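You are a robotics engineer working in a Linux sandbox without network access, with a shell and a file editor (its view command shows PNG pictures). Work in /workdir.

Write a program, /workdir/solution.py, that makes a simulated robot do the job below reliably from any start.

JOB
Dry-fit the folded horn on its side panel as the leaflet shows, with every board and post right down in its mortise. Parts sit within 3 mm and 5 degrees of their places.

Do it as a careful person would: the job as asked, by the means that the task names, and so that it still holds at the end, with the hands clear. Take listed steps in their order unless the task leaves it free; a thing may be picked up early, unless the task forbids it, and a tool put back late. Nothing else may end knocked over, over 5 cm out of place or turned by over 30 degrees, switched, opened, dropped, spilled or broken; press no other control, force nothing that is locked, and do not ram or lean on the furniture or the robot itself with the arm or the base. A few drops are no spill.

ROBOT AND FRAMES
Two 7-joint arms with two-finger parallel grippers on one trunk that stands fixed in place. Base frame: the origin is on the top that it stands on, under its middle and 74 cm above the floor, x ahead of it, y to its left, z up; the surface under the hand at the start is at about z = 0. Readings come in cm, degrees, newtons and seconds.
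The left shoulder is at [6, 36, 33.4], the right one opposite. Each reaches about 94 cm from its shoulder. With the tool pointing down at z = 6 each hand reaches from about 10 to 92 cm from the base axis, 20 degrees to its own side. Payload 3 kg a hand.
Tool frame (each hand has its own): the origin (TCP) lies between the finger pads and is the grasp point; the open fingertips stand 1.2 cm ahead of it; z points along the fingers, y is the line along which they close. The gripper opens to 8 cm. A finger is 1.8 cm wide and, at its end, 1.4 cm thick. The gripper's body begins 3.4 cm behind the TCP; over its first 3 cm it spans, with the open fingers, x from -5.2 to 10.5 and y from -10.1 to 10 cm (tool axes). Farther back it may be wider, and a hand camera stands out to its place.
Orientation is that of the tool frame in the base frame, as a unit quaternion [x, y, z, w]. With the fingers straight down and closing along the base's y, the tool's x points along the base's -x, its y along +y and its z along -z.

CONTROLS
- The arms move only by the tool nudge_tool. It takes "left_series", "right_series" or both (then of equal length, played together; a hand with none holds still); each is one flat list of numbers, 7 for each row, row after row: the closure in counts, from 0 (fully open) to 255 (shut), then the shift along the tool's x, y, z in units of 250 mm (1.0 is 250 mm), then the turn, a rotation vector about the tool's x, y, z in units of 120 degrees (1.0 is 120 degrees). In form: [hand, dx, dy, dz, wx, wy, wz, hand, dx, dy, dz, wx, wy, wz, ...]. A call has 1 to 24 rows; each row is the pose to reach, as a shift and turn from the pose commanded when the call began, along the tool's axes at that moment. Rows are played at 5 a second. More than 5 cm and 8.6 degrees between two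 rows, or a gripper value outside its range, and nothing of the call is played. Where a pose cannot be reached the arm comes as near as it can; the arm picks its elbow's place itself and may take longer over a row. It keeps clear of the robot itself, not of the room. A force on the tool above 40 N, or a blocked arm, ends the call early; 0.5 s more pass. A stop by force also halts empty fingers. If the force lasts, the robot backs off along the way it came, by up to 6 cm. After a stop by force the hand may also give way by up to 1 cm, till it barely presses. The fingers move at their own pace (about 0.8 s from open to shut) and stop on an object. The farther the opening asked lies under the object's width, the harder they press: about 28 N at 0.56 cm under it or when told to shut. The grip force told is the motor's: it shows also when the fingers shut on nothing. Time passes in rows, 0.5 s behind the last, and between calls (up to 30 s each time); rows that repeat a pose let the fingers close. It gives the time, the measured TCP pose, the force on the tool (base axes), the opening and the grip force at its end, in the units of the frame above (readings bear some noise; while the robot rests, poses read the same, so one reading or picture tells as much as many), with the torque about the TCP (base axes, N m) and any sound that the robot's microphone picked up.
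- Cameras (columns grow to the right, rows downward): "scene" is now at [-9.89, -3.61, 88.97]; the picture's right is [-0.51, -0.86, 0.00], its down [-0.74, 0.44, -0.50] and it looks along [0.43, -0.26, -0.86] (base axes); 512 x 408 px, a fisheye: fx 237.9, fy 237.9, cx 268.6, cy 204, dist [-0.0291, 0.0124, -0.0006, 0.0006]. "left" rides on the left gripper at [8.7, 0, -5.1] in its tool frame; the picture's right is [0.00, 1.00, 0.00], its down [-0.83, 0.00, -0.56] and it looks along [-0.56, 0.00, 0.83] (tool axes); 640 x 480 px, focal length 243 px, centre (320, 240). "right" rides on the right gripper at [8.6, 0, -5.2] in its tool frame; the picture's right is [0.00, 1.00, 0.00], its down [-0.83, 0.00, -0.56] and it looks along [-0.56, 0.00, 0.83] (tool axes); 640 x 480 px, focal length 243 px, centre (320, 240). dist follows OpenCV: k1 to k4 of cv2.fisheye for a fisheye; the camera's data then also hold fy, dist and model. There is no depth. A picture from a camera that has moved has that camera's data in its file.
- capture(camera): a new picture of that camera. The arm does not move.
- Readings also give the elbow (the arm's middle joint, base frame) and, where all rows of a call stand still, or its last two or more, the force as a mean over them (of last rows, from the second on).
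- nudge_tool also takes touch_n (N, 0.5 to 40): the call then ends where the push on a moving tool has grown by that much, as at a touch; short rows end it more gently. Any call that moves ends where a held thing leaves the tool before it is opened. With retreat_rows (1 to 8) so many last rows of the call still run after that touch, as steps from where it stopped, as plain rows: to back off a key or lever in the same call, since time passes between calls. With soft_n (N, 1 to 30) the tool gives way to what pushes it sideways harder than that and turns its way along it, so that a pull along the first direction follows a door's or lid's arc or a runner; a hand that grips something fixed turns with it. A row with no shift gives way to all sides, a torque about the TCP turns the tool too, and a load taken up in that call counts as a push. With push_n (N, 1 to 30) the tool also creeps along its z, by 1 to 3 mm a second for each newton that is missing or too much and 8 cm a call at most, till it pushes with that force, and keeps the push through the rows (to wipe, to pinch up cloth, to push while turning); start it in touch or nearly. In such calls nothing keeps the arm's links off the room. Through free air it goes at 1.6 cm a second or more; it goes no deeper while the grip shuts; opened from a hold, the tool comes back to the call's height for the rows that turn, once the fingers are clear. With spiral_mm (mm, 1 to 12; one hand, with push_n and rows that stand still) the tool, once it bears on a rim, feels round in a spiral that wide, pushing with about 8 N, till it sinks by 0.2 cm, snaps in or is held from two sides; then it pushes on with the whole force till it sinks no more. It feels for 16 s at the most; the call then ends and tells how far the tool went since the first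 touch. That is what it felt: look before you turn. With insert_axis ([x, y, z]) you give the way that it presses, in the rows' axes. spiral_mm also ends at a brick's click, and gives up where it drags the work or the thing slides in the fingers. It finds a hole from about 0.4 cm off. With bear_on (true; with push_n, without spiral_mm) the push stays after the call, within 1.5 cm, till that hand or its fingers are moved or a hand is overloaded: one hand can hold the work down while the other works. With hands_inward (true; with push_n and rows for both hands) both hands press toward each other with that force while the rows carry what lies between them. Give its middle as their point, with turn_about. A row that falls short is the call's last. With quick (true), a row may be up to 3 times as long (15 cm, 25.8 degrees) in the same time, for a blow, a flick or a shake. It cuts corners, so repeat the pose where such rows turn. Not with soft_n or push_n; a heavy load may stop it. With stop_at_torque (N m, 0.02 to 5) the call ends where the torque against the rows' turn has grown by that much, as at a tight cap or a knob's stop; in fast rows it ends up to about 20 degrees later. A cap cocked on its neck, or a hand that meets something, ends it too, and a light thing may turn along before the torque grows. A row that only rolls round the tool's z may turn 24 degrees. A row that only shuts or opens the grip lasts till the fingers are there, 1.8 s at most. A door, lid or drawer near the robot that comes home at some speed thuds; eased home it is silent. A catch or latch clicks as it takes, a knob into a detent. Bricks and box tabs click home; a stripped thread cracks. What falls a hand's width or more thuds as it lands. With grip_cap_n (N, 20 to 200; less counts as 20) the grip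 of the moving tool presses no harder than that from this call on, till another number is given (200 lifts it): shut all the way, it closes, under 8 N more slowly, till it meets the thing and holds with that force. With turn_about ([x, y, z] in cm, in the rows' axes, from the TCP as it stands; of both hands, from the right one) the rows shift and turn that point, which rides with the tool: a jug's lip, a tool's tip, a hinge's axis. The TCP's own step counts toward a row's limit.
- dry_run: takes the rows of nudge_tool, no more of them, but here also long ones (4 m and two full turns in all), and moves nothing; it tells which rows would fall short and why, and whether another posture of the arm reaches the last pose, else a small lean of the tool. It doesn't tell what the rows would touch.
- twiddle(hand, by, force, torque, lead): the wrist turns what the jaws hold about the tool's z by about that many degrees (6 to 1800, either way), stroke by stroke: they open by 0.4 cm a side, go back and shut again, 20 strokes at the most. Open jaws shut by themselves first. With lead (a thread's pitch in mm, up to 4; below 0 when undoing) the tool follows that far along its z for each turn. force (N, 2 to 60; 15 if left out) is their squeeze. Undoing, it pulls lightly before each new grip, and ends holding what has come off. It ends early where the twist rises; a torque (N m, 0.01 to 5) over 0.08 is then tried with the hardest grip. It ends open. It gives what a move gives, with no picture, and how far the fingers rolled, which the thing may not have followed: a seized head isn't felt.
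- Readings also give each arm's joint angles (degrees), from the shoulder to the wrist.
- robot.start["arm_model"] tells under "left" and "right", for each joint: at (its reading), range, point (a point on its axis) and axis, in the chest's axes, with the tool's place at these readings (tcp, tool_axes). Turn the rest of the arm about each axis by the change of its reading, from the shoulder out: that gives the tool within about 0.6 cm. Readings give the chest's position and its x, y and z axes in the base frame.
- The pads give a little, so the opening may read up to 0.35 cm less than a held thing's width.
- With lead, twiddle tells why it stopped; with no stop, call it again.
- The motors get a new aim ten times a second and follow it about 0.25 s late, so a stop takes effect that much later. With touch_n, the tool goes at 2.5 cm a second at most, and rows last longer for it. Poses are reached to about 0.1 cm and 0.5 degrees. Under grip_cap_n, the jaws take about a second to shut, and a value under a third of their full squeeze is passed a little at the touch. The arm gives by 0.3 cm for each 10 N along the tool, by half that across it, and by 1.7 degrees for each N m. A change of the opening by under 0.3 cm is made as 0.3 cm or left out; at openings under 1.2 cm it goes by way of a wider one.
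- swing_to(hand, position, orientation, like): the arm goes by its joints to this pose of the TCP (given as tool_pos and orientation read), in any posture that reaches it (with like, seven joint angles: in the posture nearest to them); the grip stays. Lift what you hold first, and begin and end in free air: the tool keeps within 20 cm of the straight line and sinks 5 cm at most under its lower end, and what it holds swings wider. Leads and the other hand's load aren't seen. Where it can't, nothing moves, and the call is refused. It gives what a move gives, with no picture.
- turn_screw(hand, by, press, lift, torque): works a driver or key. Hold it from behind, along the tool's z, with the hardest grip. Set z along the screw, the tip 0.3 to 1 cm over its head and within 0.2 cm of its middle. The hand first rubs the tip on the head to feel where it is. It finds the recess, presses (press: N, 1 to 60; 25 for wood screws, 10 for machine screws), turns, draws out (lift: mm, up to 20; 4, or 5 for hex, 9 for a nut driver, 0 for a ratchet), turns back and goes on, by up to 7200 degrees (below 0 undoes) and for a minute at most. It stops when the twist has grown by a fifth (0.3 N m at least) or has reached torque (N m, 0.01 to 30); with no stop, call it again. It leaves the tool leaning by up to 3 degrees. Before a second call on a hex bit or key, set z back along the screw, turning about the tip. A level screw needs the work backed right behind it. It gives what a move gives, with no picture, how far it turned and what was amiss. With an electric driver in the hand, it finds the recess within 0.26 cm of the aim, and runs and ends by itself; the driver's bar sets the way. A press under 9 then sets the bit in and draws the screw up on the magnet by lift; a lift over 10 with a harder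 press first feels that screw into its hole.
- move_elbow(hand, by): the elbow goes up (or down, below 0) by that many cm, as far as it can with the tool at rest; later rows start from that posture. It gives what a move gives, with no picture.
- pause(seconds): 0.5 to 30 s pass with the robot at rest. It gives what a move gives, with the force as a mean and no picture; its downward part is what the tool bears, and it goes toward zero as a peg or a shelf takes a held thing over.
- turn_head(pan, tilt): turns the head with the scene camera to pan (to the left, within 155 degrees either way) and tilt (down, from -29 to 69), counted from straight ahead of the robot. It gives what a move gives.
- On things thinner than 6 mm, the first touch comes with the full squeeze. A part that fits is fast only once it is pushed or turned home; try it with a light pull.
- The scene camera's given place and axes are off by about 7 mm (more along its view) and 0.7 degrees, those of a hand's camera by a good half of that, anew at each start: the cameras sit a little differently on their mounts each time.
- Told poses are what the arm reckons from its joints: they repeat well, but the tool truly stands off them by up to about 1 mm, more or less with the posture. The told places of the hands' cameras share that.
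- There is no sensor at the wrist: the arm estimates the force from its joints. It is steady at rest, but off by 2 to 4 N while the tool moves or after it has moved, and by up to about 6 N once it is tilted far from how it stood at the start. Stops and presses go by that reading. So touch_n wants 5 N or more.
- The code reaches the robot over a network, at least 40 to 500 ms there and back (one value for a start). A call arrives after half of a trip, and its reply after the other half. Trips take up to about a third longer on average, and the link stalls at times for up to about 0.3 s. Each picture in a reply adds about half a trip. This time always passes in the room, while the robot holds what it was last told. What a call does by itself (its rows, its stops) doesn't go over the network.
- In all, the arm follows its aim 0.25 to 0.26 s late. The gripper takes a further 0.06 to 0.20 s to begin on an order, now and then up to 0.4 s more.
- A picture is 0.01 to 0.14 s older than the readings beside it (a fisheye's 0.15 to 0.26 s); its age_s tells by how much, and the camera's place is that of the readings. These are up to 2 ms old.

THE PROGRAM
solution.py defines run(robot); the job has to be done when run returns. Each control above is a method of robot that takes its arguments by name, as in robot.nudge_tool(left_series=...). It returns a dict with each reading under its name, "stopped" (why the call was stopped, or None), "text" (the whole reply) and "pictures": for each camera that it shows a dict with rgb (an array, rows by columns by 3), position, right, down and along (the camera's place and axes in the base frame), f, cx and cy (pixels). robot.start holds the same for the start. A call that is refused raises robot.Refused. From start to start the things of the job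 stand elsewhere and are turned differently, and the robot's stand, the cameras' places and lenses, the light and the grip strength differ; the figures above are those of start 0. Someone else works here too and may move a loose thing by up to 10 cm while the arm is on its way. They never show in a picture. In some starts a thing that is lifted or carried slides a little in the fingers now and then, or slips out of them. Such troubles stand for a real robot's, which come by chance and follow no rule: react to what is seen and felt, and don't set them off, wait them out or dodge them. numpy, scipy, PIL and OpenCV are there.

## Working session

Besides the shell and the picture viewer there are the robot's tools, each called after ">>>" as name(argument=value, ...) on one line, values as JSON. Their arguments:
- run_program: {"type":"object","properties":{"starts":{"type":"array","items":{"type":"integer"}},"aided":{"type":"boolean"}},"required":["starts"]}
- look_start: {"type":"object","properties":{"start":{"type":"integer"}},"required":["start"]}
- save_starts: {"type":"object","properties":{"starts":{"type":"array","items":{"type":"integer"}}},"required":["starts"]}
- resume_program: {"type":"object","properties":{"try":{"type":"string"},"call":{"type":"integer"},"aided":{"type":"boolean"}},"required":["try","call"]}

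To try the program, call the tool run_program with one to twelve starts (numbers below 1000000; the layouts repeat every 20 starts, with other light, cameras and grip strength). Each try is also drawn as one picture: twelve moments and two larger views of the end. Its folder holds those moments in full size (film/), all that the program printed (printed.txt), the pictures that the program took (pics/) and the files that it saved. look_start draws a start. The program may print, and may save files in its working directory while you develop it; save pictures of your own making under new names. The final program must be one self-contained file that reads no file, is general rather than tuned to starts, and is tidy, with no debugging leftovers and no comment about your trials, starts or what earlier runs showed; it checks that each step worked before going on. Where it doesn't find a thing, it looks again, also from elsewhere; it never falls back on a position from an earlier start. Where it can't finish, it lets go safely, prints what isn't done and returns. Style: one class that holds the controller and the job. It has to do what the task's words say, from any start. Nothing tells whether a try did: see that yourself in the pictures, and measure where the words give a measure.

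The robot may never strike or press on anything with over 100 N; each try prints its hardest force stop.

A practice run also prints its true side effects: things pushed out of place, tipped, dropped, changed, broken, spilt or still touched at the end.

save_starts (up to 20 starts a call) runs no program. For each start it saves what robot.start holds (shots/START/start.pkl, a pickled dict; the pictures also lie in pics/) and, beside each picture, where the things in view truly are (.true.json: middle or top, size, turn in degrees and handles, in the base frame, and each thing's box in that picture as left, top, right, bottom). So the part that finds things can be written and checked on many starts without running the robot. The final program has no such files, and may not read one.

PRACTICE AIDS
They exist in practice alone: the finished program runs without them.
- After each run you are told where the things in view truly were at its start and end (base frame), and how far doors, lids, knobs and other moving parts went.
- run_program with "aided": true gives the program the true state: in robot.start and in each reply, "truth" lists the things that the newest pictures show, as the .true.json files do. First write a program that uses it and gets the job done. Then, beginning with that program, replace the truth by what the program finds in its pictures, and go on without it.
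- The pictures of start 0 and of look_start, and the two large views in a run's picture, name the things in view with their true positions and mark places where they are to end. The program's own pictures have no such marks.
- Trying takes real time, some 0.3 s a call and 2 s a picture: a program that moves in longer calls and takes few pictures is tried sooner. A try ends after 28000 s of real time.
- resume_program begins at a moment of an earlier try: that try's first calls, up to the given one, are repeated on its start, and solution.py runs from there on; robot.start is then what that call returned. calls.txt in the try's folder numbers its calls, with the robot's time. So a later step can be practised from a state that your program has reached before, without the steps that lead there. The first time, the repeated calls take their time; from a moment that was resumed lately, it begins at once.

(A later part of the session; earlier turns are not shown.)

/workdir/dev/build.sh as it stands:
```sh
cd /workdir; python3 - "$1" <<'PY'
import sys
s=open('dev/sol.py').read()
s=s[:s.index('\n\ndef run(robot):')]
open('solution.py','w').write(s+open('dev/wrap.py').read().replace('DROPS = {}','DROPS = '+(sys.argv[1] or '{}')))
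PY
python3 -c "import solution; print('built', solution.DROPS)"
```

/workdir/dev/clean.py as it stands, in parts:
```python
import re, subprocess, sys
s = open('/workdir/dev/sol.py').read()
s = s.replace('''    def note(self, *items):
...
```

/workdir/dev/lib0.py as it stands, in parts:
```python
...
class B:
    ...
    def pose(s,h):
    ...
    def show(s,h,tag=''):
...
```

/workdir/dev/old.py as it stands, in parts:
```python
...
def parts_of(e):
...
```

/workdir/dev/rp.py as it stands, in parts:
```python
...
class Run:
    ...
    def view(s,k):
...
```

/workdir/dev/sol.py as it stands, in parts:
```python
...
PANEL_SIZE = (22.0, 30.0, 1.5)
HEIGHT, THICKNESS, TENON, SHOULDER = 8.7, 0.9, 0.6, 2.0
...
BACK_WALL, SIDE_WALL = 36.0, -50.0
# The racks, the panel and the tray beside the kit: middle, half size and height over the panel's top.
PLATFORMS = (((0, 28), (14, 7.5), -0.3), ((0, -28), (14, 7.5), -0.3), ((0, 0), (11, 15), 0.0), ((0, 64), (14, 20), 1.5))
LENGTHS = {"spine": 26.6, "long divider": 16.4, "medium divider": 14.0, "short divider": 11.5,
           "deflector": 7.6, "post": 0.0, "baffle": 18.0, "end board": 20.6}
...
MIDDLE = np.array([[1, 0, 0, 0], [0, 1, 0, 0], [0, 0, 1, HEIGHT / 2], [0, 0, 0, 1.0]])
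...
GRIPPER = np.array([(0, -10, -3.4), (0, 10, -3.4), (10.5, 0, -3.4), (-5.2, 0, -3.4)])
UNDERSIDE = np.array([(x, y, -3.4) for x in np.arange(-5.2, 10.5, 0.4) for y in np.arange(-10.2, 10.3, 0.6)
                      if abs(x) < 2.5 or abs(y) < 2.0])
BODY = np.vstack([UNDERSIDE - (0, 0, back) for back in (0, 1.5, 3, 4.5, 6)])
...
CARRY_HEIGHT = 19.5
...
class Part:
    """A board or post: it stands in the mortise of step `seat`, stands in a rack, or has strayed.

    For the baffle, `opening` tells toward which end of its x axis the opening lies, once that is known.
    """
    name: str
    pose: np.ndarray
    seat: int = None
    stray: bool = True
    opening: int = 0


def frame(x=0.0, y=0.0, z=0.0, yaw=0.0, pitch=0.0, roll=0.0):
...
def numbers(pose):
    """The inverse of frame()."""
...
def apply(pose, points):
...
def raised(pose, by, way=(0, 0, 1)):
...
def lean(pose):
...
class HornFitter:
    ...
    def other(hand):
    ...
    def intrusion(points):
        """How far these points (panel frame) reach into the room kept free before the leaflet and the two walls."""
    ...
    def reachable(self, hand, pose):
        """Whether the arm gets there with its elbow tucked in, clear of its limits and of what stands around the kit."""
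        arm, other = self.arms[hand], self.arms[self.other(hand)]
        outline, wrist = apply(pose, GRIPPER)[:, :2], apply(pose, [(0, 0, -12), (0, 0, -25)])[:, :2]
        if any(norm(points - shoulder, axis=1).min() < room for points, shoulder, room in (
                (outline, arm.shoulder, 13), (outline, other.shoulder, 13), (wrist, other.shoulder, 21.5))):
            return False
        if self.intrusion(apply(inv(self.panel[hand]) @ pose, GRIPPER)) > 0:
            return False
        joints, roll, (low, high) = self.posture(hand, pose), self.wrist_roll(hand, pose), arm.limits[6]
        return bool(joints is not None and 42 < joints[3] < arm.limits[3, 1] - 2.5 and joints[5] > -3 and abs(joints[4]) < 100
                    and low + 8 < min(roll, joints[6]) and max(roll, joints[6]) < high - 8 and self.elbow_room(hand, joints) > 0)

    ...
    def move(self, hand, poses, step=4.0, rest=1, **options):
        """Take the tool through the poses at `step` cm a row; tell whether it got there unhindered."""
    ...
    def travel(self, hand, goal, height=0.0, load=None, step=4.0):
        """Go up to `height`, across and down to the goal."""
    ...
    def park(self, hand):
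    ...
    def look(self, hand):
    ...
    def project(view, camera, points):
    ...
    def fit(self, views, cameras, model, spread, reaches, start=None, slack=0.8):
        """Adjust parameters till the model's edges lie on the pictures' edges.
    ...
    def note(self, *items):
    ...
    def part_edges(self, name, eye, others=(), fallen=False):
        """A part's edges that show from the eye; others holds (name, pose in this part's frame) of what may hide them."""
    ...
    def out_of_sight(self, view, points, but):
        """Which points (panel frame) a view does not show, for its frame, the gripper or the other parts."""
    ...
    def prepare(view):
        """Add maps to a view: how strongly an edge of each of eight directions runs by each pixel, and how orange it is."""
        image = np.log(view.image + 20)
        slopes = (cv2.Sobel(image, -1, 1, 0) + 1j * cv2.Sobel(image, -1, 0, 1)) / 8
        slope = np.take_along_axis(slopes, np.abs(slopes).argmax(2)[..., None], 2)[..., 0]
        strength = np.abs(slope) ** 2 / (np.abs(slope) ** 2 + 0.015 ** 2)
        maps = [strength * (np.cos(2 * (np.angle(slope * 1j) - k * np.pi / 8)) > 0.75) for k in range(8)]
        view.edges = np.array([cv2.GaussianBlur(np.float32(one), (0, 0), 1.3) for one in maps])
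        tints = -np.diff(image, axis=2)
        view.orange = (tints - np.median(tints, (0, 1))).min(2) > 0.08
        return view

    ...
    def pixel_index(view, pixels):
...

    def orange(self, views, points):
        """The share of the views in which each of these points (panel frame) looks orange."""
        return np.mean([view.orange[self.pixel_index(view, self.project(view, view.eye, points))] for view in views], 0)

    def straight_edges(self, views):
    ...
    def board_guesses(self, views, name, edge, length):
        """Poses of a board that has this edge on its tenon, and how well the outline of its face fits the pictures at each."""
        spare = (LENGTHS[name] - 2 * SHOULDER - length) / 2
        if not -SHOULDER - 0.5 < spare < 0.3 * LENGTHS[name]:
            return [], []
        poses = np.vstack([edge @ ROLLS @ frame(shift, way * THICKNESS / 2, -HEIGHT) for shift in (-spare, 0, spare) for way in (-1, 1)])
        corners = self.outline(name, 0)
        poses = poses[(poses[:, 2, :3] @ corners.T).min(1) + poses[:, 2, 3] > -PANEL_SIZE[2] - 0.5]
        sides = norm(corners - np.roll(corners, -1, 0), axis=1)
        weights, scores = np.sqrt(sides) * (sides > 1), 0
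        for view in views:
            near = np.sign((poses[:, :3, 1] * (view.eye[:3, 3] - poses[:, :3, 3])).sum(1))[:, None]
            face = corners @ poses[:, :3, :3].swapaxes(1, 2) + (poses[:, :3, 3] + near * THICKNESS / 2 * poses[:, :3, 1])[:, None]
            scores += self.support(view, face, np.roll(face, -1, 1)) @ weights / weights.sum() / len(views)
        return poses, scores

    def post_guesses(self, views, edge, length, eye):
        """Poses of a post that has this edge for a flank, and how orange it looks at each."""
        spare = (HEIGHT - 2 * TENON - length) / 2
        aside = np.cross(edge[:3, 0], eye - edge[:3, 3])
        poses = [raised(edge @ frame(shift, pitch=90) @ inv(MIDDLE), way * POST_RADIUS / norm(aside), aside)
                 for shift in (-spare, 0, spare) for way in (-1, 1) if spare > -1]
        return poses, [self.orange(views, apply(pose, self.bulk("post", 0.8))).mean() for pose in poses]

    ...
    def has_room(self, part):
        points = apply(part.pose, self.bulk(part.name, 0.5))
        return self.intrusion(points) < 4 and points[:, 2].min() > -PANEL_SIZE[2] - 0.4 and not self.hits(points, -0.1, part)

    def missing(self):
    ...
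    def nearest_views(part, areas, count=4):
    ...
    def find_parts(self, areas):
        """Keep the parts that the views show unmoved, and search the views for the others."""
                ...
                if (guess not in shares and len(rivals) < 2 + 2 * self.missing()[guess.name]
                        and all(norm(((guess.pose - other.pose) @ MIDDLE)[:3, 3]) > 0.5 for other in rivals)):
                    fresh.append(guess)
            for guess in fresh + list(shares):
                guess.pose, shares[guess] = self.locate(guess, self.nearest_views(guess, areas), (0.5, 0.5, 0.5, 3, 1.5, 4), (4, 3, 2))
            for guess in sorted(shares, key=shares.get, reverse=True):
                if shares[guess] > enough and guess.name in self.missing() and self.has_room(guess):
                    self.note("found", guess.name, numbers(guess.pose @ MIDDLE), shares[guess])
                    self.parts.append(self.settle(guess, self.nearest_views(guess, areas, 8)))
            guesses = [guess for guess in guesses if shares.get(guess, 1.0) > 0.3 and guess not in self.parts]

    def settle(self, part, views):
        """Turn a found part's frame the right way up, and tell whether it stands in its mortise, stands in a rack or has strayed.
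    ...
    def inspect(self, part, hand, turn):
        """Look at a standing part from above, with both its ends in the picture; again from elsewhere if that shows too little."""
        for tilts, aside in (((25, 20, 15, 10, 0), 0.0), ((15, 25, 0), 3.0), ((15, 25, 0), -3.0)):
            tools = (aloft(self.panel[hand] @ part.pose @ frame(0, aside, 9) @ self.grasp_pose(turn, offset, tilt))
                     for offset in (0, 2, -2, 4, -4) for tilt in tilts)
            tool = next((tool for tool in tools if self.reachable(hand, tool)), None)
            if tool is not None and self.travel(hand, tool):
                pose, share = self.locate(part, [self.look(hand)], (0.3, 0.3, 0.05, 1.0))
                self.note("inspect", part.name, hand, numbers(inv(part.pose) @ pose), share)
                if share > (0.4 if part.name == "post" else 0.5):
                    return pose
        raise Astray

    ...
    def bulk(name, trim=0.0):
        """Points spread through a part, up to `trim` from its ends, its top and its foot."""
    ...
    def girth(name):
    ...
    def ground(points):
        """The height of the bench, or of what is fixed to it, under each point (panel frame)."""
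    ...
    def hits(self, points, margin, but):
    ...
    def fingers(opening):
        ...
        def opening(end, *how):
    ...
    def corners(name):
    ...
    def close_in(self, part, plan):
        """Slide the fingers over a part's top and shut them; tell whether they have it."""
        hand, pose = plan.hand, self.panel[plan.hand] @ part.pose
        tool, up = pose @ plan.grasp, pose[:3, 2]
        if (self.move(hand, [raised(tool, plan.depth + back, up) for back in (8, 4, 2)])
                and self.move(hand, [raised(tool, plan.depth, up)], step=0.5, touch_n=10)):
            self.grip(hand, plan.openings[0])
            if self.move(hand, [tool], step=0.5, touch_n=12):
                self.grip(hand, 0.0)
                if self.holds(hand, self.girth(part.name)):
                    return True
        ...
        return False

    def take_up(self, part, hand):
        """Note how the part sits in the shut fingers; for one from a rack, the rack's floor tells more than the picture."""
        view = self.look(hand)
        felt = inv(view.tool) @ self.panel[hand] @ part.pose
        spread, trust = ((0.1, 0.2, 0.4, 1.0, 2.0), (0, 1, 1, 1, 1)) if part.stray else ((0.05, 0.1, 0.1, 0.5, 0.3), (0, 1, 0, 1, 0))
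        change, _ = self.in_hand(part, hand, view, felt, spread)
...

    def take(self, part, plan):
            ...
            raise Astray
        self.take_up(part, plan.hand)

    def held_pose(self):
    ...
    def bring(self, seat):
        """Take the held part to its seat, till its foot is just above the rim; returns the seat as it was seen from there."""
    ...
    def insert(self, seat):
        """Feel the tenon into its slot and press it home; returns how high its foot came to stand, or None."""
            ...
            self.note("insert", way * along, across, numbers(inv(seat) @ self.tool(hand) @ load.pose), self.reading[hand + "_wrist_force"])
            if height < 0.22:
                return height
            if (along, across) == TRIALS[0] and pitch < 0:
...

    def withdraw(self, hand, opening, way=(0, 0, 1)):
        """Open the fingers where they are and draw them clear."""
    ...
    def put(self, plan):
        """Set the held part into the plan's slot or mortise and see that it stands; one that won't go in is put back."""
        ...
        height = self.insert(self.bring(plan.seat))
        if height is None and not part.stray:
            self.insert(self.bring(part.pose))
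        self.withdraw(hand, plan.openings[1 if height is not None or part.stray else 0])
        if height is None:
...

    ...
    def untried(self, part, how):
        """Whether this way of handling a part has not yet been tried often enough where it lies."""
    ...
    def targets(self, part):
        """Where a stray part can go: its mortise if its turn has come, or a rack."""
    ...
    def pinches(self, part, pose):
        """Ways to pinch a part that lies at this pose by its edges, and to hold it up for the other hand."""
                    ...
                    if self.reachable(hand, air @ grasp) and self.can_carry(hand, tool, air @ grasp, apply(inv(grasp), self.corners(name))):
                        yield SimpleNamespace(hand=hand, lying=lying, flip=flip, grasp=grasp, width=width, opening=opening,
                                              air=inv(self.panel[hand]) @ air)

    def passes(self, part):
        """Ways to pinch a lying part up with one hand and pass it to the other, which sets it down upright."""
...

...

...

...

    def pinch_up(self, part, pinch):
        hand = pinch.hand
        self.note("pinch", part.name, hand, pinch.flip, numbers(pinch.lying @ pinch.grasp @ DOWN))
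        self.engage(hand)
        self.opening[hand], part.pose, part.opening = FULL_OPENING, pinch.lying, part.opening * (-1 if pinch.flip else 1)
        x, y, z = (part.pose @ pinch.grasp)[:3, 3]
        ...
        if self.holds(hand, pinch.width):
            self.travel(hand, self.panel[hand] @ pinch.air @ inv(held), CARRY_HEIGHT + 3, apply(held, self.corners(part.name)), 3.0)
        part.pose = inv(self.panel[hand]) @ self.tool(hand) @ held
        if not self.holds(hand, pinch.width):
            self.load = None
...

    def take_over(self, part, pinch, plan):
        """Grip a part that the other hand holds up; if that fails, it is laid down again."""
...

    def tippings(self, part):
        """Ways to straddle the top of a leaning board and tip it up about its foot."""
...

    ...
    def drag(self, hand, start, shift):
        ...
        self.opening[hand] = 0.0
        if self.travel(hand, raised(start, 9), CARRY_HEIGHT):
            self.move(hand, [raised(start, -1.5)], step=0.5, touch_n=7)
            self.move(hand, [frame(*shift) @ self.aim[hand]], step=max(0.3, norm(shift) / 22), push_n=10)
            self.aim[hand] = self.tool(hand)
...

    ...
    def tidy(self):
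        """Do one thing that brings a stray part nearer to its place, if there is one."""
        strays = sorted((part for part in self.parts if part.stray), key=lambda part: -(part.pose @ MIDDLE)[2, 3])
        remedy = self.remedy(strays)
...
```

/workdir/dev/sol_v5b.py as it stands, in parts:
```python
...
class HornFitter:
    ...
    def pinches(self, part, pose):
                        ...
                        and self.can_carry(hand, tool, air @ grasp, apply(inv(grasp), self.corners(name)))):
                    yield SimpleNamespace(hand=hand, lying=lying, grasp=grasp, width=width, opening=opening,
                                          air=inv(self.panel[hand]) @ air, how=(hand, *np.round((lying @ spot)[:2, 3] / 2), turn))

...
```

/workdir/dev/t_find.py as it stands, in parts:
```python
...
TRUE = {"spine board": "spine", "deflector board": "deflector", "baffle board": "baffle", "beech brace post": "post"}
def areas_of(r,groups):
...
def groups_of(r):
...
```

```bash
cd /workdir/runs; for f in 01[6-9]*/notes.txt 02[0-2]*/notes.txt; do grep -B2 SLID $f | grep -v "^--" | tr -s ' ' | awk -v f=$(dirname $f) '/truth/{t=$0} /in hand/{s=$NF} /SLID/{sub(/.*truth/,"",t); sub(/.*SLID/,""); print f,s,$0,"T",t; t=""}'; done | sort -k2 -n | cut -c1-130 | head -40; cd ../dev; ./ev.sh 022_start58 | grep "REMEDY\|found" | cut -c1-100 | head -50
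```

```text
022_start54 0.27  deflector [ 0.59 0.04 0.53 -0.01 -5.04 0.34] T  [-0.95 0.03 -0.1 ] 7
022_start54 0.3  deflector [-0.42 -0.03 -2.22 -0. 2.2 -0.15] T  [-1.38 0. -1.31] 4
019_start51 0.32  long divider [ 0.24 0. -3.28 -0. -2.28 0.01] T  [ 1.33 -0.01 -3.27] 3
022_start55 0.38  medium divider [ 0.95 -0.01 -3.31 0. -8.38 -0.05] T  [ 0.2 -0.35 -0.05] 2
020_start52 0.42  post [ 0. 0. -0.83 -0. 0. -0. ] T  [ 0.27 0.49 -1. ] 178
022_start59 0.58  medium divider [-0. -0. -3.4 0. 0. -0. ] T  [ 0.51 -0.1 -3.18] 3
016_start48 0.65  short divider [-0. -0. -1.3 -0. 0. -0. ] T  [ 0.1 0.03 -1.21] 0
022_start54 0.67  post [ 0. 0.24 -1.35 -0. -0.01 2.12] T  [-0.12 0.34 -1.79] 1
019_start52 0.7  deflector [-0. -0. -3.35 -0. 0. 0. ] T  [-0.05 0.07 -3.37] 0
022_start54 0.73  post [-0. 0. -1.25 -0. 0. 0. ] T  [ 0.01 0.06 -1.18] 0
022_start57 0.77  post [ 0. 0.27 -0.52 -0. -0. 2.22] T  [ 0.02 0.34 -0.71] 178
019_start53 0.79  baffle [-0. 0. -0.9 -0. 0. -0. ] T  [-0.15 0.03 -1.08] 1
[#22] found short divider [ -5.01 -22.58 3.59 179.96 -0.11 -0.3 ] 0.94
[#22] found end board [-0.16 29.74 3.52 -0.04 -0.25 0.25] 0.91
[#22] found long divider [-0.17 26.11 3.53 -0.05 -0.11 -0.18] 0.9
[#22] found spine [-0.17 33.34 3.51 -0.06 -0.21 0.17] 0.88
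[#22] found medium divider [ -0.02 -26.19 3.61 -0.06 0.04 0.09] 0.86
[#22] found post [ 6.96 -22.61 3.63 -167.55 0.14 -179.97] 0.82
[#22] found deflector [-5.18 22.52 3.51 -0.01 -0.04 -0.03] 0.81
[#22] found post [ 6.85 22.5 3.5 152.53 0.31 0.17] 0.79
[#22] found baffle [ -0.01 -29.8 3.62 -0.11 0.08 -0.34] 0.89
[#22] found end board [ -0.01 -33.41 3.62 179.9 -0.01 0.67] 0.87
[#41] found long divider [-0.27 26.12 3.55 -0.34 -0.12 -0.25] 0.86
[#72] found deflector [ -4.37 17.91 0.42 -17.71 -0.73 87.75] 0.97
[#72] REMEDY deflector ('drag', 0)
[#83] found deflector [ -0.52 17.91 0.53 162.55 0.8 92. ] 0.81
[#83] REMEDY deflector ('drag', 90)
[#94] found deflector [ -0.67 19.23 -0.06 179.99 -0.01 77.6 ] 0.94
[#94] REMEDY deflector ('drag', 180)
[#105] found deflector [ -1.21 19.23 0. 0.02 -0.08 102.48] 0.8
[#105] REMEDY deflector ('drag', 135)
[#116] found deflector [ -1.34 19.2 -0.08 -0.07 -0.1 102.2 ] 0.91
[#116] REMEDY deflector ('drag', 180)
[#127] found deflector [ -1.88 19.24 -0.03 -0.07 0.07 102.35] 0.79
[#127] REMEDY deflector ('drag', 0)
[#138] found deflector [ -1.86 19.21 -0.09 -0.02 -0.11 102.17] 0.94
[#138] REMEDY deflector ('drag', 0)
[#149] found deflector [ -1.63 19.18 -0.11 -0.14 -0.35 102.15] 0.94
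[#149] REMEDY deflector ('drag', 180)
[#160] found deflector [ -2.2 19.24 -0.01 -0.06 -0.21 102.36] 0.79
[#160] REMEDY deflector ('drag', 135)
[#171] found deflector [ -2.66 19.21 -0.03 0.06 0.03 102.24] 0.92
[#171] REMEDY deflector ('drag', 180)
[#182] found deflector [ -3.09 19.23 0.07 -0.05 -0.07 102.77] 0.81
[#182] REMEDY deflector ('drag', 0)
[#193] found deflector [ -3.08 19.21 0.02 -0.11 0.21 102.56] 0.93
[#193] REMEDY deflector ('drag', 90)
[#204] found deflector [-3.39 22.75 0.29 -0.68 0.66 90.55] 0.94
[#204] REMEDY deflector ('drag', 180)
[#215] found deflector [ -7.28 22.88 0.32 178.35 0.11 89.16] 0.97
[#215] REMEDY deflector ('pinch', 'right', (-2.0), (7.0), (-0.0), (-1.0))
```

```bash
cd /workdir/dev; cat t_find2.py t_f3.py old.py; nproc; free -g | head -2
```

```text
from t_find import *
for run,ks in (('011_start15',(26,27,28)),('011_start2',(75,76,77)),('012_start40',(76,77,78)),('012_start48',(69,70,71)),('012_start48',(82,83,84))):
    r=Run(run); r.verbose=False; A=areas_of(r,[ks]); j=r.j
    h=r.log[ks[0]]['hand']; c=np.mean([v.eye[:2,3] for v in A[0]],0)
    far=[p for p in j.parts if abs(p.pose[1,3]-c[1])>17]; j.parts=[p for p in j.parts if p not in far]
    names=[p.name for p in j.parts]
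    real=j.missing; farc=Counter(p.name for p in far); j.missing=lambda: real()-farc
    lines=[]; j.note=lambda *a: lines.append(a)
    t=time.time(); j.find_parts(A)
    print(run,c.round(0),[(a[1][:3],round(a[3],2)) for a in lines if a[0]=='check'],'\n   ',[(a[1],a[2].round(1),round(a[3],2)) for a in lines if a[0]=='found'],dict(j.missing()),report(r,ks),round(time.time()-t,1),flush=True)
from t_find import *
r=Run('019_start52'); r.verbose=False
for G in ([(79,80,81,82),(83,84,85,86),(87,88,89)],[(90,91,92,93),(94,95,96,97),(98,99,100,101)]):
    A=areas_of(r,G); j=r.j; lines=[]; j.note=lambda *a: lines.append(a)
    j.parts=[p for p in j.parts if not p.stray]
    t=time.time(); j.find_parts(A); print([(a[1],a[2].round(1),round(a[3],2)) for a in lines if a[0]=='found'],dict(j.missing()),time.time()-t)
    t=time.time(); rem=j.remedy([p for p in j.parts if p.stray]); print(rem and rem[1],time.time()-t)
from sol import *
def parts_of(e):
    out=[]
    for p in e['parts']:
        if isinstance(p,dict): out.append({k:v for k,v in p.items() if k!='faced'}); continue
        n,pose,seated=p; seat=None
        if seated:
            seat=min((k for k in range(10) if STEPS[k][0]==n),key=lambda k:norm((HornFitter.seat_pose(k)-pose)[:2,3]))
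        out.append(dict(name=n,pose=pose,seat=seat,stray=False))
    return out
def slots_of(d):
    first=next(e for e in d['log'] if len(e['parts'])==10)
    return [(p['name'],p['pose']) for p in parts_of(first)]
2
               total        used        free      shared  buff/cache   available
Mem:               3           0           3           0           0           3
```

```bash
cd /workdir/dev; cat > t_stock.py <<'EOF'
"""t_stock.py [-l] RUN... : redo every take_stock after the first offline (or, -l, judge the logged outcome) and list what is wrong"""
import sys,time
from t_find import *
def stocks(r):
    out=[]
    for g in groups_of(r):
        if out and out[-1][-1][-1]==g[0]-1 and len(out[-1])<3: out[-1].append(g)
        else: out.append([g])
    return out
def truths(r,ks):
    out=[]
    for k in ks:
        for t in r.log[k]['truth']:
            n=TRUE.get(t['name'],t['name'])
            if n in LENGTHS:
                c=apply(inv(r.j.panel[r.log[k]['hand']]),t['centre'])
                if not any(o[0]==n and norm(o[1]-c)<0.8 for o in out): out.append((n,c,t['tilt']))
    return out
def judge(parts,T,shares):
    out=[]; left=list(T)
    for p in parts:
        c=(p.pose@MIDDLE)[:3,3]; near=[t for t in left if t[0]==p.name and norm(t[1]-c)<0.7]
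        if near: left=[t for t in left if t is not near[0]]
        else: out.append(f"PHANTOM {p.name} {numbers(p.pose@MIDDLE).round(1)} {shares.get((p.name,*c.round(0)),'')}")
    return out+[f"missed {t[0]} {t[1].round(1)} tilt {t[2]}" for t in left]
logged='-l' in sys.argv
for run in [a for a in sys.argv[1:] if a!='-l']:
    run,_,only=run.partition(':')
    r=Run(run); r.verbose=False; j=r.j
    for G in stocks(r)[1:]:
        ks=sum(G,[]); t=time.time(); lines=[]
        if only and str(ks[-1]) not in only.split(','): continue
        if logged:
            if ks[-1]+1>=len(r.log): parts=[Part(**p) for p in r.d['parts']]
            else: parts=[Part(**p) for p in parts_of(r.log[ks[-1]+1])]
        else:
            A=areas_of(r,G); j.note=lambda *a: lines.append(a); j.slots=[Part(n,p) for n,p in r.log[ks[0]]['slots']]
            j.find_parts([a for a in A if len(a)>1]); parts=j.parts
        shares={(a[1],*a[2][:3].round(0)):round(a[3],2) for a in lines if a[0]=='found'}
        bad=judge(parts,truths(r,ks),shares)
        if bad: print(run,ks[-1],'; '.join(bad).replace('  ',' '),flush=True)
EOF
python3 t_stock.py -l 022_start54 022_start55 022_start56 022_start57 022_start58 022_start59 019_start5{0,1,2,3} 2>&1 | tr -s ' ' | cut -c1-330
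```

```text
022_start54 35 PHANTOM end board [ 3.2 39.8 -0.7 -180. -0.2 93.4] ; PHANTOM long divider [ 7.3 52.2 -0.9 89.4 1.6 87.6] ; missed long divider [-0.3 21.5 0.9] tilt 78; missed end board [-0.3 25.8 0.9] tilt 77
022_start54 49 PHANTOM end board [-3.7 31.2 -1. -0.5 -1.5 95. ] ; missed end board [-0.1 26.3 1.1] tilt 78
022_start54 63 PHANTOM end board [-3.6 31.2 -0.8 -0.1 -0.2 91. ] ; missed end board [-0.1 26.3 1.1] tilt 78
022_start54 84 missed long divider [-0.1 22. 1.1] tilt 78
022_start54 337 PHANTOM end board [17. -2.3 3.4 91.8 1.2 37.2] ; missed end board [ 0.1 -38.4 -0.5] tilt 100
022_start54 387 PHANTOM end board [17.5 -2.2 2.8 92.5 0.1 43.6] ; missed end board [ 0.1 -38.4 -0.5] tilt 100
022_start54 409 PHANTOM end board [ -0.7 10.8 -0.7 180. -0.2 91.1] ; missed end board [ -0. -38.3 -0.3] tilt 100
022_start54 419 PHANTOM end board [ -0.8 10.8 -0.8 180. -0.1 92.4] ; missed end board [ 0.1 -38.4 -0.5] tilt 100
022_start55 92 missed medium divider [-1.9 8.9 1.2] tilt 89
022_start55 148 missed long divider [-3.2 14. 0.6] tilt 90
022_start56 49 PHANTOM end board [ 5.7 15.4 1.1 -58.1 3.4 91.1] ; PHANTOM spine [17.7 1.3 3.8 92. -3.2 36.9] ; missed spine [ 4.2 18.1 1.6] tilt 90; missed deflector [-4.3 24.7 1. ] tilt 80; missed end board [-0. 34.5 0.3] tilt 90; missed spine [ 4.1 21.8 1.7] tilt 86; missed long divider [-0.5 31.3 1.1] tilt 79; missed end boar
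022_start56 59 missed long divider [-0.5 31.3 1.1] tilt 79; missed deflector [-4.2 25.3 1. ] tilt 81
022_start56 75 missed long divider [-0.9 31.1 1. ] tilt 79; missed deflector [-4.2 25.3 1. ] tilt 80
022_start56 91 PHANTOM long divider [-2.8 10.5 0. -0.1 -0.1 84.6] ; missed long divider [-0.9 31. 1. ] tilt 79; missed deflector [-4.2 25.2 1. ] tilt 80
022_start56 330 missed end board [-3.3 39.7 -0.6] tilt 95
022_start58 73 missed deflector [-0.3 18. 0.3] tilt 88
022_start58 194 missed deflector [-3.1 22.8 0.2] tilt 90
019_start50 162 missed short divider [-3.5 -3.5 3.8] tilt 0
019_start52 90 missed post [ -5.5 -11.8 0.9] tilt 90
019_start52 101 missed post [ -5.4 -11.9 0.9] tilt 90
019_start52 123 missed post [ -5.4 -11.9 0.9] tilt 90
Traceback (most recent call last):
 File "/workdir/dev/t_stock.py", line 34, in <module>
 if ks[-1]+1>=len(r.log): parts=[Part(**p) for p in r.d['parts']]
 ~~~~^^^^^
TypeError: Part.__init__() got an unexpected keyword argument 'faced'
```

```bash
cd /workdir/dev; cat > t_col.py <<'EOF'
import sys
sys.argv=sys.argv[:1]+[]
exec(open('t_stock.py').read().split("logged=")[0])
rows=[]
for run in ['022_start54','022_start55','022_start56','022_start57','022_start58','022_start59','019_start50','019_start51','019_start52']:
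    r=Run(run); r.verbose=False; j=r.j; seen=[]
    for G in stocks(r):
        ks=sum(G,[])
        if ks[-1]+1>=len(r.log): continue
        parts=[Part(**p) for p in parts_of(r.log[ks[-1]+1])]; T=truths(r,ks)
        todo=[p for p in parts if p.name!='post' and (p.stray) and not any(n==p.name and norm(c-p.pose[:3,3])<1 for n,c in seen)]
        if not todo: continue
        A=[[r.view(k) for k in g] for g in G]; j.parts=parts
        for p in todo:
            seen.append((p.name,p.pose[:3,3]))
            c=(p.pose@MIDDLE)[:3,3]; ok=any(t[0]==p.name and norm(t[1]-c)<0.7 for t in T)
            vals=[]
            for v in j.nearest_views(p,A):
                im=np.log(v.image+20); tints=-np.diff(im,axis=2); tints-=np.median(tints,(0,1))
                pts=apply(p.pose,j.bulk(p.name,0.8)); pts=pts[~j.out_of_sight(v,pts,p)]
                if len(pts): vals.append(np.c_[tints,][j.pixel_index(v,j.project(v,v.eye,pts))])
            if not vals: continue
            vals=np.vstack(vals); y=vals[:,1]-vals[:,0]
            print(run[4:],ks[-1],'ok ' if ok else 'BAD',p.name[:6],round(lean(p.pose)),len(vals),np.median(vals,0).round(2),np.percentile(y,(25,50)).round(2),np.percentile(vals[:,1],(25,50)).round(2))
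EOF
python3 t_col.py 2>&1 | tr -s ' ' | sort -k3,3 -s | cut -c6-100
```

```text
54 35 BAD end bo 87 1626 [ 0.02 -0. ] [-0.02 -0.02] [-0.01 -0. ]
54 35 BAD long d 88 1267 [-0.08 -0.15] [-0.07 -0.06] [-0.16 -0.15]
54 49 BAD end bo 85 293 [-0.23 -0.02] [0.19 0.22] [-0.03 -0.02]
54 337 BAD end bo 37 1321 [-0.06 -0.07] [-0.03 -0.01] [-0.08 -0.07]
54 409 BAD end bo 89 1656 [0.1 0. ] [-0.11 -0.1 ] [-0.01 0. ]
56 49 BAD end bo 89 1656 [-0.02 0.07] [0.08 0.09] [0.06 0.07]
56 49 BAD spine 37 1760 [-0.05 -0.06] [-0.02 -0. ] [-0.07 -0.06]
56 91 BAD long d 85 1296 [ 0.1 -0. ] [-0.11 -0.1 ] [-0.01 -0. ]
54 35 ok spine 78 2083 [-0.02 0.06] [0.07 0.08] [0.05 0.06]
54 35 ok deflec 87 576 [-0.04 0.05] [0.08 0.09] [0.04 0.05]
54 49 ok spine 78 2088 [-0.02 0.06] [0.07 0.08] [0.05 0.06]
54 49 ok long d 79 964 [-0.02 0.06] [0.07 0.08] [0.05 0.06]
54 63 ok spine 78 2088 [-0.03 0.06] [0.08 0.08] [0.05 0.06]
54 84 ok end bo 77 1656 [-0.02 0.06] [0.08 0.08] [0.05 0.06]
54 163 ok long d 87 1215 [-0.02 0.06] [0.08 0.09] [0.06 0.06]
54 174 ok long d 88 1193 [-0.02 0.06] [0.08 0.09] [0.06 0.06]
54 174 ok deflec 88 536 [-0.05 0.03] [0.08 0.09] [0.02 0.03]
54 185 ok long d 90 1186 [-0.02 0.06] [0.08 0.09] [0.06 0.06]
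54 244 ok long d 90 1188 [-0.02 0.06] [0.08 0.09] [0.06 0.06]
54 337 ok baffle 81 1440 [0.01 0.09] [0.07 0.08] [0.08 0.09]
54 430 ok end bo 81 12 [0.04 0.12] [0.07 0.08] [0.1 0.12]
55 47 ok medium 89 1048 [-0.01 0.06] [0.07 0.08] [0.05 0.06]
55 47 ok long d 90 1219 [-0.02 0.06] [0.07 0.07] [0.04 0.06]
55 47 ok spine 11 1847 [0.01 0.1 ] [0.08 0.09] [0.09 0.1 ]
55 69 ok medium 90 996 [-0.02 0.05] [0.07 0.08] [0.04 0.05]
55 80 ok medium 89 984 [-0.02 0.05] [0.07 0.08] [0.04 0.05]
55 80 ok long d 90 958 [-0.03 0.04] [0.06 0.07] [0.02 0.04]
55 92 ok medium 90 963 [-0.03 0.05] [0.07 0.08] [0.04 0.05]
55 92 ok long d 90 917 [-0.02 0.05] [0.06 0.08] [0.03 0.05]
55 113 ok medium 90 1015 [-0.03 0.05] [0.07 0.08] [0.04 0.05]
55 113 ok long d 88 713 [-0.02 0.05] [0.06 0.08] [0.04 0.05]
55 136 ok medium 0 1030 [0.01 0.08] [0.05 0.06] [0.07 0.08]
55 148 ok long d 90 1296 [-0.03 0.05] [0.07 0.07] [0.03 0.05]
55 158 ok long d 90 1296 [-0.03 0.04] [0.06 0.07] [0.02 0.04]
56 49 ok long d 80 1285 [-0.02 0.06] [0.07 0.08] [0.05 0.06]
56 59 ok spine 86 2086 [-0.02 0.06] [0.08 0.09] [0.06 0.06]
56 59 ok end bo 90 1445 [-0.02 0.06] [0.07 0.08] [0.05 0.06]
56 75 ok spine 86 2080 [-0.03 0.06] [0.07 0.08] [0.05 0.06]
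56 112 ok deflec 81 456 [-0.04 0.04] [0.08 0.08] [0.03 0.04]
56 112 ok long d 80 972 [-0.03 0.06] [0.07 0.08] [0.04 0.06]
56 198 ok long d 79 1228 [-0.03 0.05] [0.07 0.08] [0.03 0.05]
56 198 ok end bo 80 1060 [-0.02 0.06] [0.07 0.08] [0.05 0.06]
56 308 ok end bo 82 1656 [-0.03 0.06] [0.08 0.08] [0.05 0.06]
56 340 ok end bo 84 1656 [-0.03 0.05] [0.07 0.08] [0.04 0.05]
58 73 ok deflec 88 576 [-0.03 0.05] [0.08 0.08] [0.04 0.05]
58 83 ok deflec 88 576 [-0.03 0.05] [0.08 0.08] [0.05 0.05]
58 95 ok deflec 78 576 [-0.02 0.06] [0.08 0.09] [0.06 0.06]
58 127 ok deflec 78 576 [-0.03 0.06] [0.08 0.09] [0.05 0.06]
58 182 ok deflec 77 576 [-0.03 0.06] [0.08 0.09] [0.05 0.06]
58 204 ok deflec 89 576 [-0.03 0.05] [0.07 0.08] [0.04 0.05]
58 215 ok deflec 89 575 [-0.04 0.04] [0.07 0.08] [0.03 0.04]
59 90 ok medium 0 983 [0. 0.07] [0.05 0.07] [0.06 0.07]
50 48 ok spine 0 1900 [0.02 0.1 ] [0.07 0.07] [0.09 0.1 ]
50 115 ok long d 11 1280 [0.01 0.09] [0.07 0.08] [0.08 0.09]
50 115 ok short 7 936 [-0. 0.06] [0.05 0.07] [0.05 0.06]
50 115 ok baffle 90 1309 [-0.04 0.02] [0.04 0.06] [-0. 0.02]
50 129 ok baffle 90 1292 [-0.04 0.01] [0.04 0.05] [0. 0.01]
```

```bash
cd /workdir/dev; cat > ed1.py <<'EOF'
s=open('sol.py').read()
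def rep(a,b,n=1):
    global s
    assert s.count(a)==n,(s.count(a),a)
    s=s.replace(a,b)
# tray
rep('''PLATFORMS = (((0, 28), (14, 7.5), -0.3), ((0, -28), (14, 7.5), -0.3), ((0, 0), (11, 15), 0.0), ((0, 64), (14, 20), 1.5))''',
'''PLATFORMS = (((0, 28), (14, 7.5), -0.3), ((0, -28), (14, 7.5), -0.3), ((0, 0), (11, 15), 0.0),
             ((0, 48.5), (14, 4.5), 0.5), ((0, 68.5), (14, 15.5), 2.3))''')
rep("# The racks, the panel and the tray beside the kit: middle","# The racks, the panel and the two halves of the tray beside the kit: middle")
# wrist
rep('''        outline, wrist = apply(pose, GRIPPER)[:, :2], apply(pose, [(0, 0, -12), (0, 0, -25)])[:, :2]
        if any(norm(points - shoulder, axis=1).min() < room for points, shoulder, room in (
                (outline, arm.shoulder, 13), (outline, other.shoulder, 13), (wrist, other.shoulder, 21.5))):
            return False
        if self.intrusion(apply(inv(self.panel[hand]) @ pose, GRIPPER)) > 0:
            return False
''','''        if any(norm(apply(pose, points)[:, :2] - shoulder, axis=1).min() < room for points, shoulder, room in (
                (GRIPPER, arm.shoulder, 13), (GRIPPER, other.shoulder, 13), (WRIST, other.shoulder, 21.5))):
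            return False
        if any(self.intrusion(apply(inv(self.panel[hand]) @ pose, points)) > -room for points, room in ((GRIPPER, 0), (WRIST, 4))):
            return False
''')
rep('''UNDERSIDE = np''','''WRIST = np.array([(0, 0, -12), (0, 0, -25)])
UNDERSIDE = np''')
# colour
rep('''how strongly an edge of each of eight directions runs by each pixel, and how orange it is."""''',
    '''how strongly an edge of each of eight directions runs by each pixel, and which wood it may show."""''')
rep('''        view.orange = (tints - np.median(tints, (0, 1))).min(2) > 0.08
''','''        red, yellow = np.moveaxis(tints - np.median(tints, (0, 1)), 2, 0)
        view.beech, view.plywood = np.minimum(red, yellow) > 0.08, np.abs(yellow - red - 0.075) < 0.045
''')
rep('''    def orange(self, views, points):
        """The share of the views in which each of these points (panel frame) looks orange."""
        return np.mean([view.orange[self.pixel_index(view, self.project(view, view.eye, points))] for view in views], 0)
''','''    def coloured(self, views, name, points):
        """The share of the views in which each of these points (panel frame) has the colour of this part."""
        return np.mean([(view.beech if name == "post" else view.plywood)[self.pixel_index(view, self.project(view, view.eye, points))]
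                        for view in views], 0)
''')
rep('''        poses = poses[(poses[:, 2, :3] @ corners.T).min(1) + poses[:, 2, 3] > -PANEL_SIZE[2] - 0.5]
''','''        points = (corners + (0, 0, HEIGHT / 4)) @ poses[:, :3, :3].swapaxes(1, 2) * 1 + poses[:, None, :3, 3]
''') if 0 else None
rep('''        poses = poses[(poses[:, 2, :3] @ corners.T).min(1) + poses[:, 2, 3] > -PANEL_SIZE[2] - 0.5]
''','''        poses = poses[(poses[:, 2, :3] @ corners.T).min(1) + poses[:, 2, 3] > -PANEL_SIZE[2] - 0.5]
        inside = (0.6 * corners + 0.4 * MIDDLE[:3, 3]) @ poses[:, :3, :3].swapaxes(1, 2) + poses[:, None, :3, 3]
        poses = poses[self.coloured(views, name, inside).mean(1) > 0.35]
''')
rep('''and how orange it looks at each."""''','''and how well the colour fits at each."""''')
rep('''[self.orange(views, apply(pose, self.bulk("post", 0.8))).mean() for pose in poses]''','''[self.coloured(views, "post", apply(pose, self.bulk("post", 0.8))).mean() for pose in poses]''')
# take_up
rep('''    def take_up(self, part, hand):
        """Note how the part sits in the shut fingers; for one from a rack, the rack's floor tells more than the picture."""
        view = self.look(hand)
        felt = inv(view.tool) @ self.panel[hand] @ part.pose
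''','''    def take_up(self, part, plan):
        """Note how the part sits in the shut fingers; for one from a rack, the rack's floor tells more than the picture."""
        hand, view = plan.hand, self.look(plan.hand)
        felt = inv(plan.grasp) if part.stray else inv(view.tool) @ self.panel[hand] @ part.pose
''')
rep("        self.take_up(part, plan.hand)\n","        self.take_up(part, plan)\n")
# insert / put
rep("            if height < 0.22:\n","            if height < (0.4 if roomy else 0.22):\n")
rep('''        if height is None and not part.stray:
            self.insert(self.bring(part.pose))
''','''        if height is None and (part.stray or self.insert(self.bring(part.pose)) is None):
            self.move(hand, [raised(self.aim[hand], -2 * TENON)], step=0.15, touch_n=10)
''')
# drag
rep('''        if self.travel(hand, raised(start, 9), CARRY_HEIGHT):
            self.move(hand, [raised(start, -1.5)], step=0.5, touch_n=7)
''','''        if self.travel(hand, raised(start, 9), CARRY_HEIGHT) and self.move(hand, [raised(start, 1.0)], step=0.5, rest=2, touch_n=10):
            self.move(hand, [raised(start, -1.5)], step=0.15, touch_n=7)
''')
# hand-over
a=s.index('    def passes(self, part):'); b=s.index('    def pinch_up(')
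s=s[:a]+'''    def handover(self, part, pose, pinch, hold):
        """A way for the other hand to take a part that is held up at this pose by this grasp, and to set it down; or None."""
        hand, giver = self.other(pinch.hand), KDTree(apply(hold, np.vstack([BODY, self.fingers(pinch.width)])))

        def allowed(grasp):
            gap = giver.query(apply(grasp, np.vstack([BODY[::3], self.fingers(self.girth(part.name) + 2)])), distance_upper_bound=1.9)[0]
            return gap.min() > 1.9 and self.reachable(hand, self.panel[hand] @ pose @ raised(grasp, 10))

        plans = (next(self.plans(part, pose, target, [hand], allowed), None) for target in self.targets(part))
        return next(filter(None, plans), None)

    def passes(self, part):
        """Ways to pinch a lying part up with one hand and pass it to the other, which sets it down upright."""
        for pinch in self.pinches(part, part.pose) if lean(part.pose) > 50 else ():
            how = "pinch", pinch.hand, *np.round((pinch.lying @ pinch.grasp)[:2, 3] / 3), *np.round((pinch.lying @ pinch.grasp)[:2, 0])
            known, part.opening = part.opening, pinch.end
            feasible = self.untried(part, how) and self.handover(part, pinch.air, pinch, pinch.grasp)
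            part.opening = known
            if feasible:
                yield how, functools.partial(self.pass_on, part, pinch)

    def pass_on(self, part, pinch):
        """Pinch a part up, take it with the other hand and set it down; if that hand can't take it, it is laid down again."""
        self.pinch_up(part, pinch)
        plan = self.sight_pinched() and self.handover(part, part.pose, pinch, inv(self.load.pose))
        if not (plan and self.take_over(part, pinch, plan)):
            self.lay_down(part, pinch)
            raise Astray
        self.put(plan)

'''+s[b:]
rep('''SimpleNamespace(hand=hand, lying=lying, flip=flip, grasp=grasp, width=width, opening=opening,
                                              air=inv(self.panel[hand]) @ air)''','''SimpleNamespace(hand=hand, lying=lying, grasp=grasp, width=width, opening=opening,
                                              air=inv(self.panel[hand]) @ air, end=part.opening * (-1 if flip else 1))''')
rep('''part.name, hand, pinch.flip, numbers''','''part.name, hand, numbers''')
rep('''FULL_OPENING, pinch.lying, part.opening * (-1 if pinch.flip else 1)''','''FULL_OPENING, pinch.lying, pinch.end''')
rep('''            self.travel(hand, self.panel[hand] @ pinch.air @ inv(held), CARRY_HEIGHT + 3, apply(held, self.corners(part.name)), 3.0)
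        part.pose = inv(self.panel[hand]) @ self.tool(hand) @ held
        if not''','''            self.swing_over(self.panel[hand] @ pinch.air @ inv(held))
        part.pose = self.held_pose()
        if not''')
a=s.index('    def take_over('); b=s.index('    def tippings(')
s=s[:a]+'''    def swing_over(self, goal):
        """Carry the pinched part high enough for its far end to sag."""
        load = self.load
        self.travel(load.hand, goal, CARRY_HEIGHT + LENGTHS[load.part.name] / 2, apply(load.pose, self.corners(load.part.name)), 3.0)

    def sight_pinched(self):
        """See how the pinched part has shifted between the pads and sagged about them; tell whether it was seen."""
        load = self.load
        name, view = load.part.name, self.look(load.hand)

        def shifted(p):
            return frame(p[0], 0, p[1], 0, p[2]) @ load.pose

        fits = [self.fit([view], lambda p: [inv(view.tool @ shifted(p)) @ view.camera], lambda eye: self.part_edges(name, eye, (), True),
                         (0.25, 0.25, 15), (8, 5, 3, 2), np.array([0, 0, sag]), 1.2) for sag in sorted(range(-48, 49, 4), key=abs)]
        change, share = max(fits, key=lambda fit: fit[1])
        self.note("in air", change, share)
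        load.pose = shifted(change)
        load.part.pose = self.held_pose()
        return share > 0.3

    def take_over(self, part, pinch, plan):
        """Grip the part that the other hand holds up, and take that hand away; tell whether that worked."""
        hand, giver = plan.hand, pinch.hand
        self.opening[hand] = plan.openings[0] = self.girth(part.name) + 2
        self.parked[hand] = False
        self.travel(hand, self.panel[hand] @ part.pose @ raised(plan.grasp, 10))
        if not self.close_in(part, plan):
            self.park(hand)
            return False
        self.withdraw(giver, pinch.opening, -self.tool(giver)[:3, 2])
        self.move(giver, [raised(self.aim[giver], 12, (0, np.sign(self.arms[giver].shoulder[1]), 0))])
        self.park(giver)
        self.take_up(part, plan)
        return True

    def lay_down(self, part, pinch):
        hand = pinch.hand
        tool = self.panel[hand] @ pinch.lying @ pinch.grasp
        self.swing_over(raised(tool, 8 + LENGTHS[part.name] / 2))
        self.move(hand, [raised(tool, 1.5)], step=0.5, touch_n=10)
        self.move(hand, [tool], step=0.2, touch_n=8)
        self.withdraw(hand, pinch.opening)

'''+s[b:]
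rep('''for back in (8, 4, 2)])''','''for back in (7, 4, 2)])''')
open('sol.py','w').write(s)
EOF
python3 ed1.py && python3 -c "import sol" && (timeout 560 python3 t_stock.py 022_start54:35,49,63,84,337,387,409 022_start56:49,59,75,91,330 2>&1 | tr -s ' ' | cut -c1-400)
```

```text
022_start54 35 PHANTOM end board [15. 6.5 5.9 92.5 0.3 78.6] 0.53; missed long divider [-0.3 21.5 0.9] tilt 78; missed end board [-0.3 25.8 0.9] tilt 77
022_start54 49 PHANTOM end board [-3.7 31.3 -1. -0.4 -0.9 92.5] 0.67; missed end board [-0.1 26.3 1.1] tilt 78
022_start54 63 PHANTOM end board [-3.6 31.2 -0.7 -0. -0.2 90.7] 0.71; missed end board [-0.1 26.3 1.1] tilt 78
022_start54 84 missed long divider [-0.1 22. 1.1] tilt 78
022_start56 49 PHANTOM end board [ 5.7 15.4 1.1 -58.1 3.4 91.1] 0.71; PHANTOM deflector [ 6.4 34.4 0.3 179.6 -0.5 90.3] 0.66; PHANTOM spine [17.7 1.3 3.8 92.1 -3.3 36.8] 0.59; missed spine [ 4.2 18.1 1.6] tilt 90; missed deflector [-4.3 24.7 1. ] tilt 80; missed end board [-0. 34.5 0.3] tilt 90; missed spine [ 4.1 21.8 1.7] tilt 86; missed long divider [-0.5 31.3 1.1] tilt 79; missed end board [-0
022_start56 59 missed deflector [-4.2 25.3 1. ] tilt 81
022_start56 75 missed long divider [-0.9 31.1 1. ] tilt 79
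022_start56 91 PHANTOM long divider [16.2 4.5 6. 89.5 0.2 75.1] 0.53; missed long divider [-0.9 31. 1. ] tilt 79
022_start56 330 missed end board [-3.3 39.7 -0.6] tilt 95
```

```bash
cd /workdir/dev; cat > edlib.py <<'EOF'
s=open('/workdir/dev/sol.py').read()
def rep(a,b,n=1):
    global s
    assert s.count(a)==n,(s.count(a),a)
    s=s.replace(a,b)
def between(a,b,new):
    global s
    i=s.index(a); k=s.index(b,i)
    s=s[:i]+new+s[k:]
def done():
    compile(s,'sol','exec'); open('/workdir/dev/sol.py','w').write(s); print('edited')
EOF
python3 - <<'EOF'
from edlib import *
rep('''        return self.intrusion(points) < 4 and points[:, 2].min() > -PANEL_SIZE[2] - 0.4 and not self.hits(points, -0.1, part)
''','''        sunk = points[:, 2] < np.minimum(self.ground(points), 0) - 0.45
        return self.intrusion(points) < 4 and sunk.mean() < 0.15 and not self.hits(points, -0.1, part)
''')
rep('''    opening: int = 0
''','''    opening: int = 0
    doubtful: bool = False
''')
rep('''                    self.parts.append(self.settle(''','''                    guess.doubtful = shares[guess] < 0.72
                    self.parts.append(self.settle(''')
rep('''key=lambda part: -(part.pose @ MIDDLE)[2, 3])''','''key=lambda part: (part.doubtful, -(part.pose @ MIDDLE)[2, 3]))''')
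done()
EOF
timeout 500 python3 t_stock.py 022_start54:49,63 022_start58:83,116 2>&1 | tr -s ' ' | cut -c1-300; cat t_plan.py | head -50
```

```text
edited
022_start54 63 PHANTOM end board [17.1 8.5 2.6 92.3 0.4 44.4] 0.63; missed end board [-0.1 26.3 1.1] tilt 78
import pickle,sys,time,itertools
from sol import *
np.set_printoptions(suppress=True,precision=2,linewidth=160)
class R: start=pickle.load(open('/workdir/shots/0/start.pkl','rb'))
RACK=[('spine',0,33.4,0),('long divider',0,26.2,0),('medium divider',0,-26.2,0),('short divider',-5,-22.6,0),('deflector',-5,22.6,0),('post',7,22.6,0),('post',7,-22.6,0),('baffle',0,-29.8,180),('end board',0,29.8,0),('end board',0,-33.4,0)]
if __name__=='__main__':
  for P in [(29,-22),(29,-17),(29,-7),(34,-27),(34,-22),(34,-17),(34,-12),(39,-27),(39,-22),(39,-17),(39,-12),(39,-7)][:int(sys.argv[1])]:
    t=time.time(); j=HornFitter(R); j.panel={h:frame(*P,1.5) for h in HANDS}; j.parked={'right':False,'left':True}
    j.parts=[Part(n,frame(x,y,RACK_FLOOR,a),None,False,1) for n,x,y,a in RACK]; j.slots=[SimpleNamespace(name=p.name,pose=p.pose) for p in j.parts]; out=[]
    for step,(name,place) in enumerate(STEPS):
        got=j.itinerary(step)
        if not got: out.append('NONE'); continue
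        part,plans=got; part.pose=plans[-1].seat; part.seat=step
        j.parked={h:h!=plans[-1].hand for h in HANDS}
        out.append(name[:3]+':'+'+'.join(p.hand[0].upper()+'%d,%d'%p.how[:2]+(f's{p.how[2]:g}' if p.how[2] else '')+(f't{p.how[3]}' if p.how[3] else '')+(f'd{p.how[4]}' if p.how[4]!=2.7 else '') for p in plans))
    print(P,' '.join(out),round(time.time()-t),flush=True)
```

```bash
cd /workdir/dev; timeout 550 python3 t_plan.py 12 | cut -c1-220; ./build.sh '{"spine":0.5,"any":0.25,"most":1}'
```

```text
(29, -22) spi:R0,0 lon:L0,0 med:R0,0s-0.5t15d1.9 sho:R0,0s-2.5t25d1.5 def:L180,0 pos:R300,0 pos:L330,0t25d2.3 baf:R180,180s-3.5+L180,0 end:R0,0s-1 end:L0,0s-0.5 5
(29, -17) spi:R0,0 lon:R0,0 med:R0,0s-4t10d2.3 sho:L180,0s3.5 def:L0,0 pos:R300,0t10d2.3 pos:L330,0t15d2.3 baf:R180,180s-2.5t10d2.3+L180,0s-1 end:R0,0s-1t10d1.9 end:L0,0 6
(29, -7) spi:R0,0 lon:R0,0 med:L0,0s-0.5 sho:L180,0s3 def:R0,0t10d1.9 pos:L300,0 pos:L330,0 baf:L180,0s-1 end:R0,0 end:L180,0s-0.5 3
(34, -27) spi:R0,0 lon:R0,0s-0.5 med:R0,0 sho:R0,0s-0.5t15d2.3 def:R0,0 pos:R300,0 pos:L330,0 baf:R180,180+L180,0 end:L0,0 end:R0,0t10d1.9 4
(34, -22) spi:R0,0 lon:R0,0 med:R0,0s-0.5 sho:R0,0s-1.5t15d2.3 def:R0,0 pos:R300,0 pos:L330,0 baf:R180,180+L180,0 end:R0,0 end:L0,0 5
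(34, -17) spi:R0,0 lon:R0,0 med:R0,0s-2 sho:L0,0s-0.5 def:L0,0 pos:R300,0 pos:L330,0 baf:R180,180s-1+L180,0 end:R0,0 end:L0,0 7
(34, -12) spi:R0,0 lon:R0,0 med:L0,0 sho:L0,0s-0.5 def:L0,0 pos:R300,0 pos:L330,0 baf:R180,180s-2.5+L180,0 end:L0,0 end:R0,0s-1.5 6
(39, -27) spi:R0,0 lon:R0,0 med:R0,0 sho:R0,0s-1 def:R0,0 pos:R300,0 pos:L330,0 baf:R180,180+L180,0 end:L0,0 end:R0,0 5
(39, -22) spi:R0,0 lon:R0,0 med:R0,0 sho:R0,0s-2 def:R0,0 pos:R300,0 pos:L330,0 baf:R180,180+L180,0 end:L0,0 end:R0,0 6
(39, -17) spi:R0,0 lon:R0,0 med:R0,0 sho:R0,0s-3 def:R0,0 pos:R300,0 pos:L330,0 baf:R0,0 end:R0,0 end:R0,0 2
(39, -12) spi:R0,0 lon:R0,0 med:R0,0 sho:L0,0 def:L0,0 pos:L300,0 pos:R30,0 baf:R0,0 end:R0,0 end:R0,0 2
(39, -7) spi:R0,0 lon:R0,0 med:R0,0 sho:L0,0 def:L0,0 pos:L300,0 pos:L330,0 baf:R0,0 end:R0,0 end:R0,0 2
built {'spine': 0.5, 'any': 0.25, 'most': 1}
```

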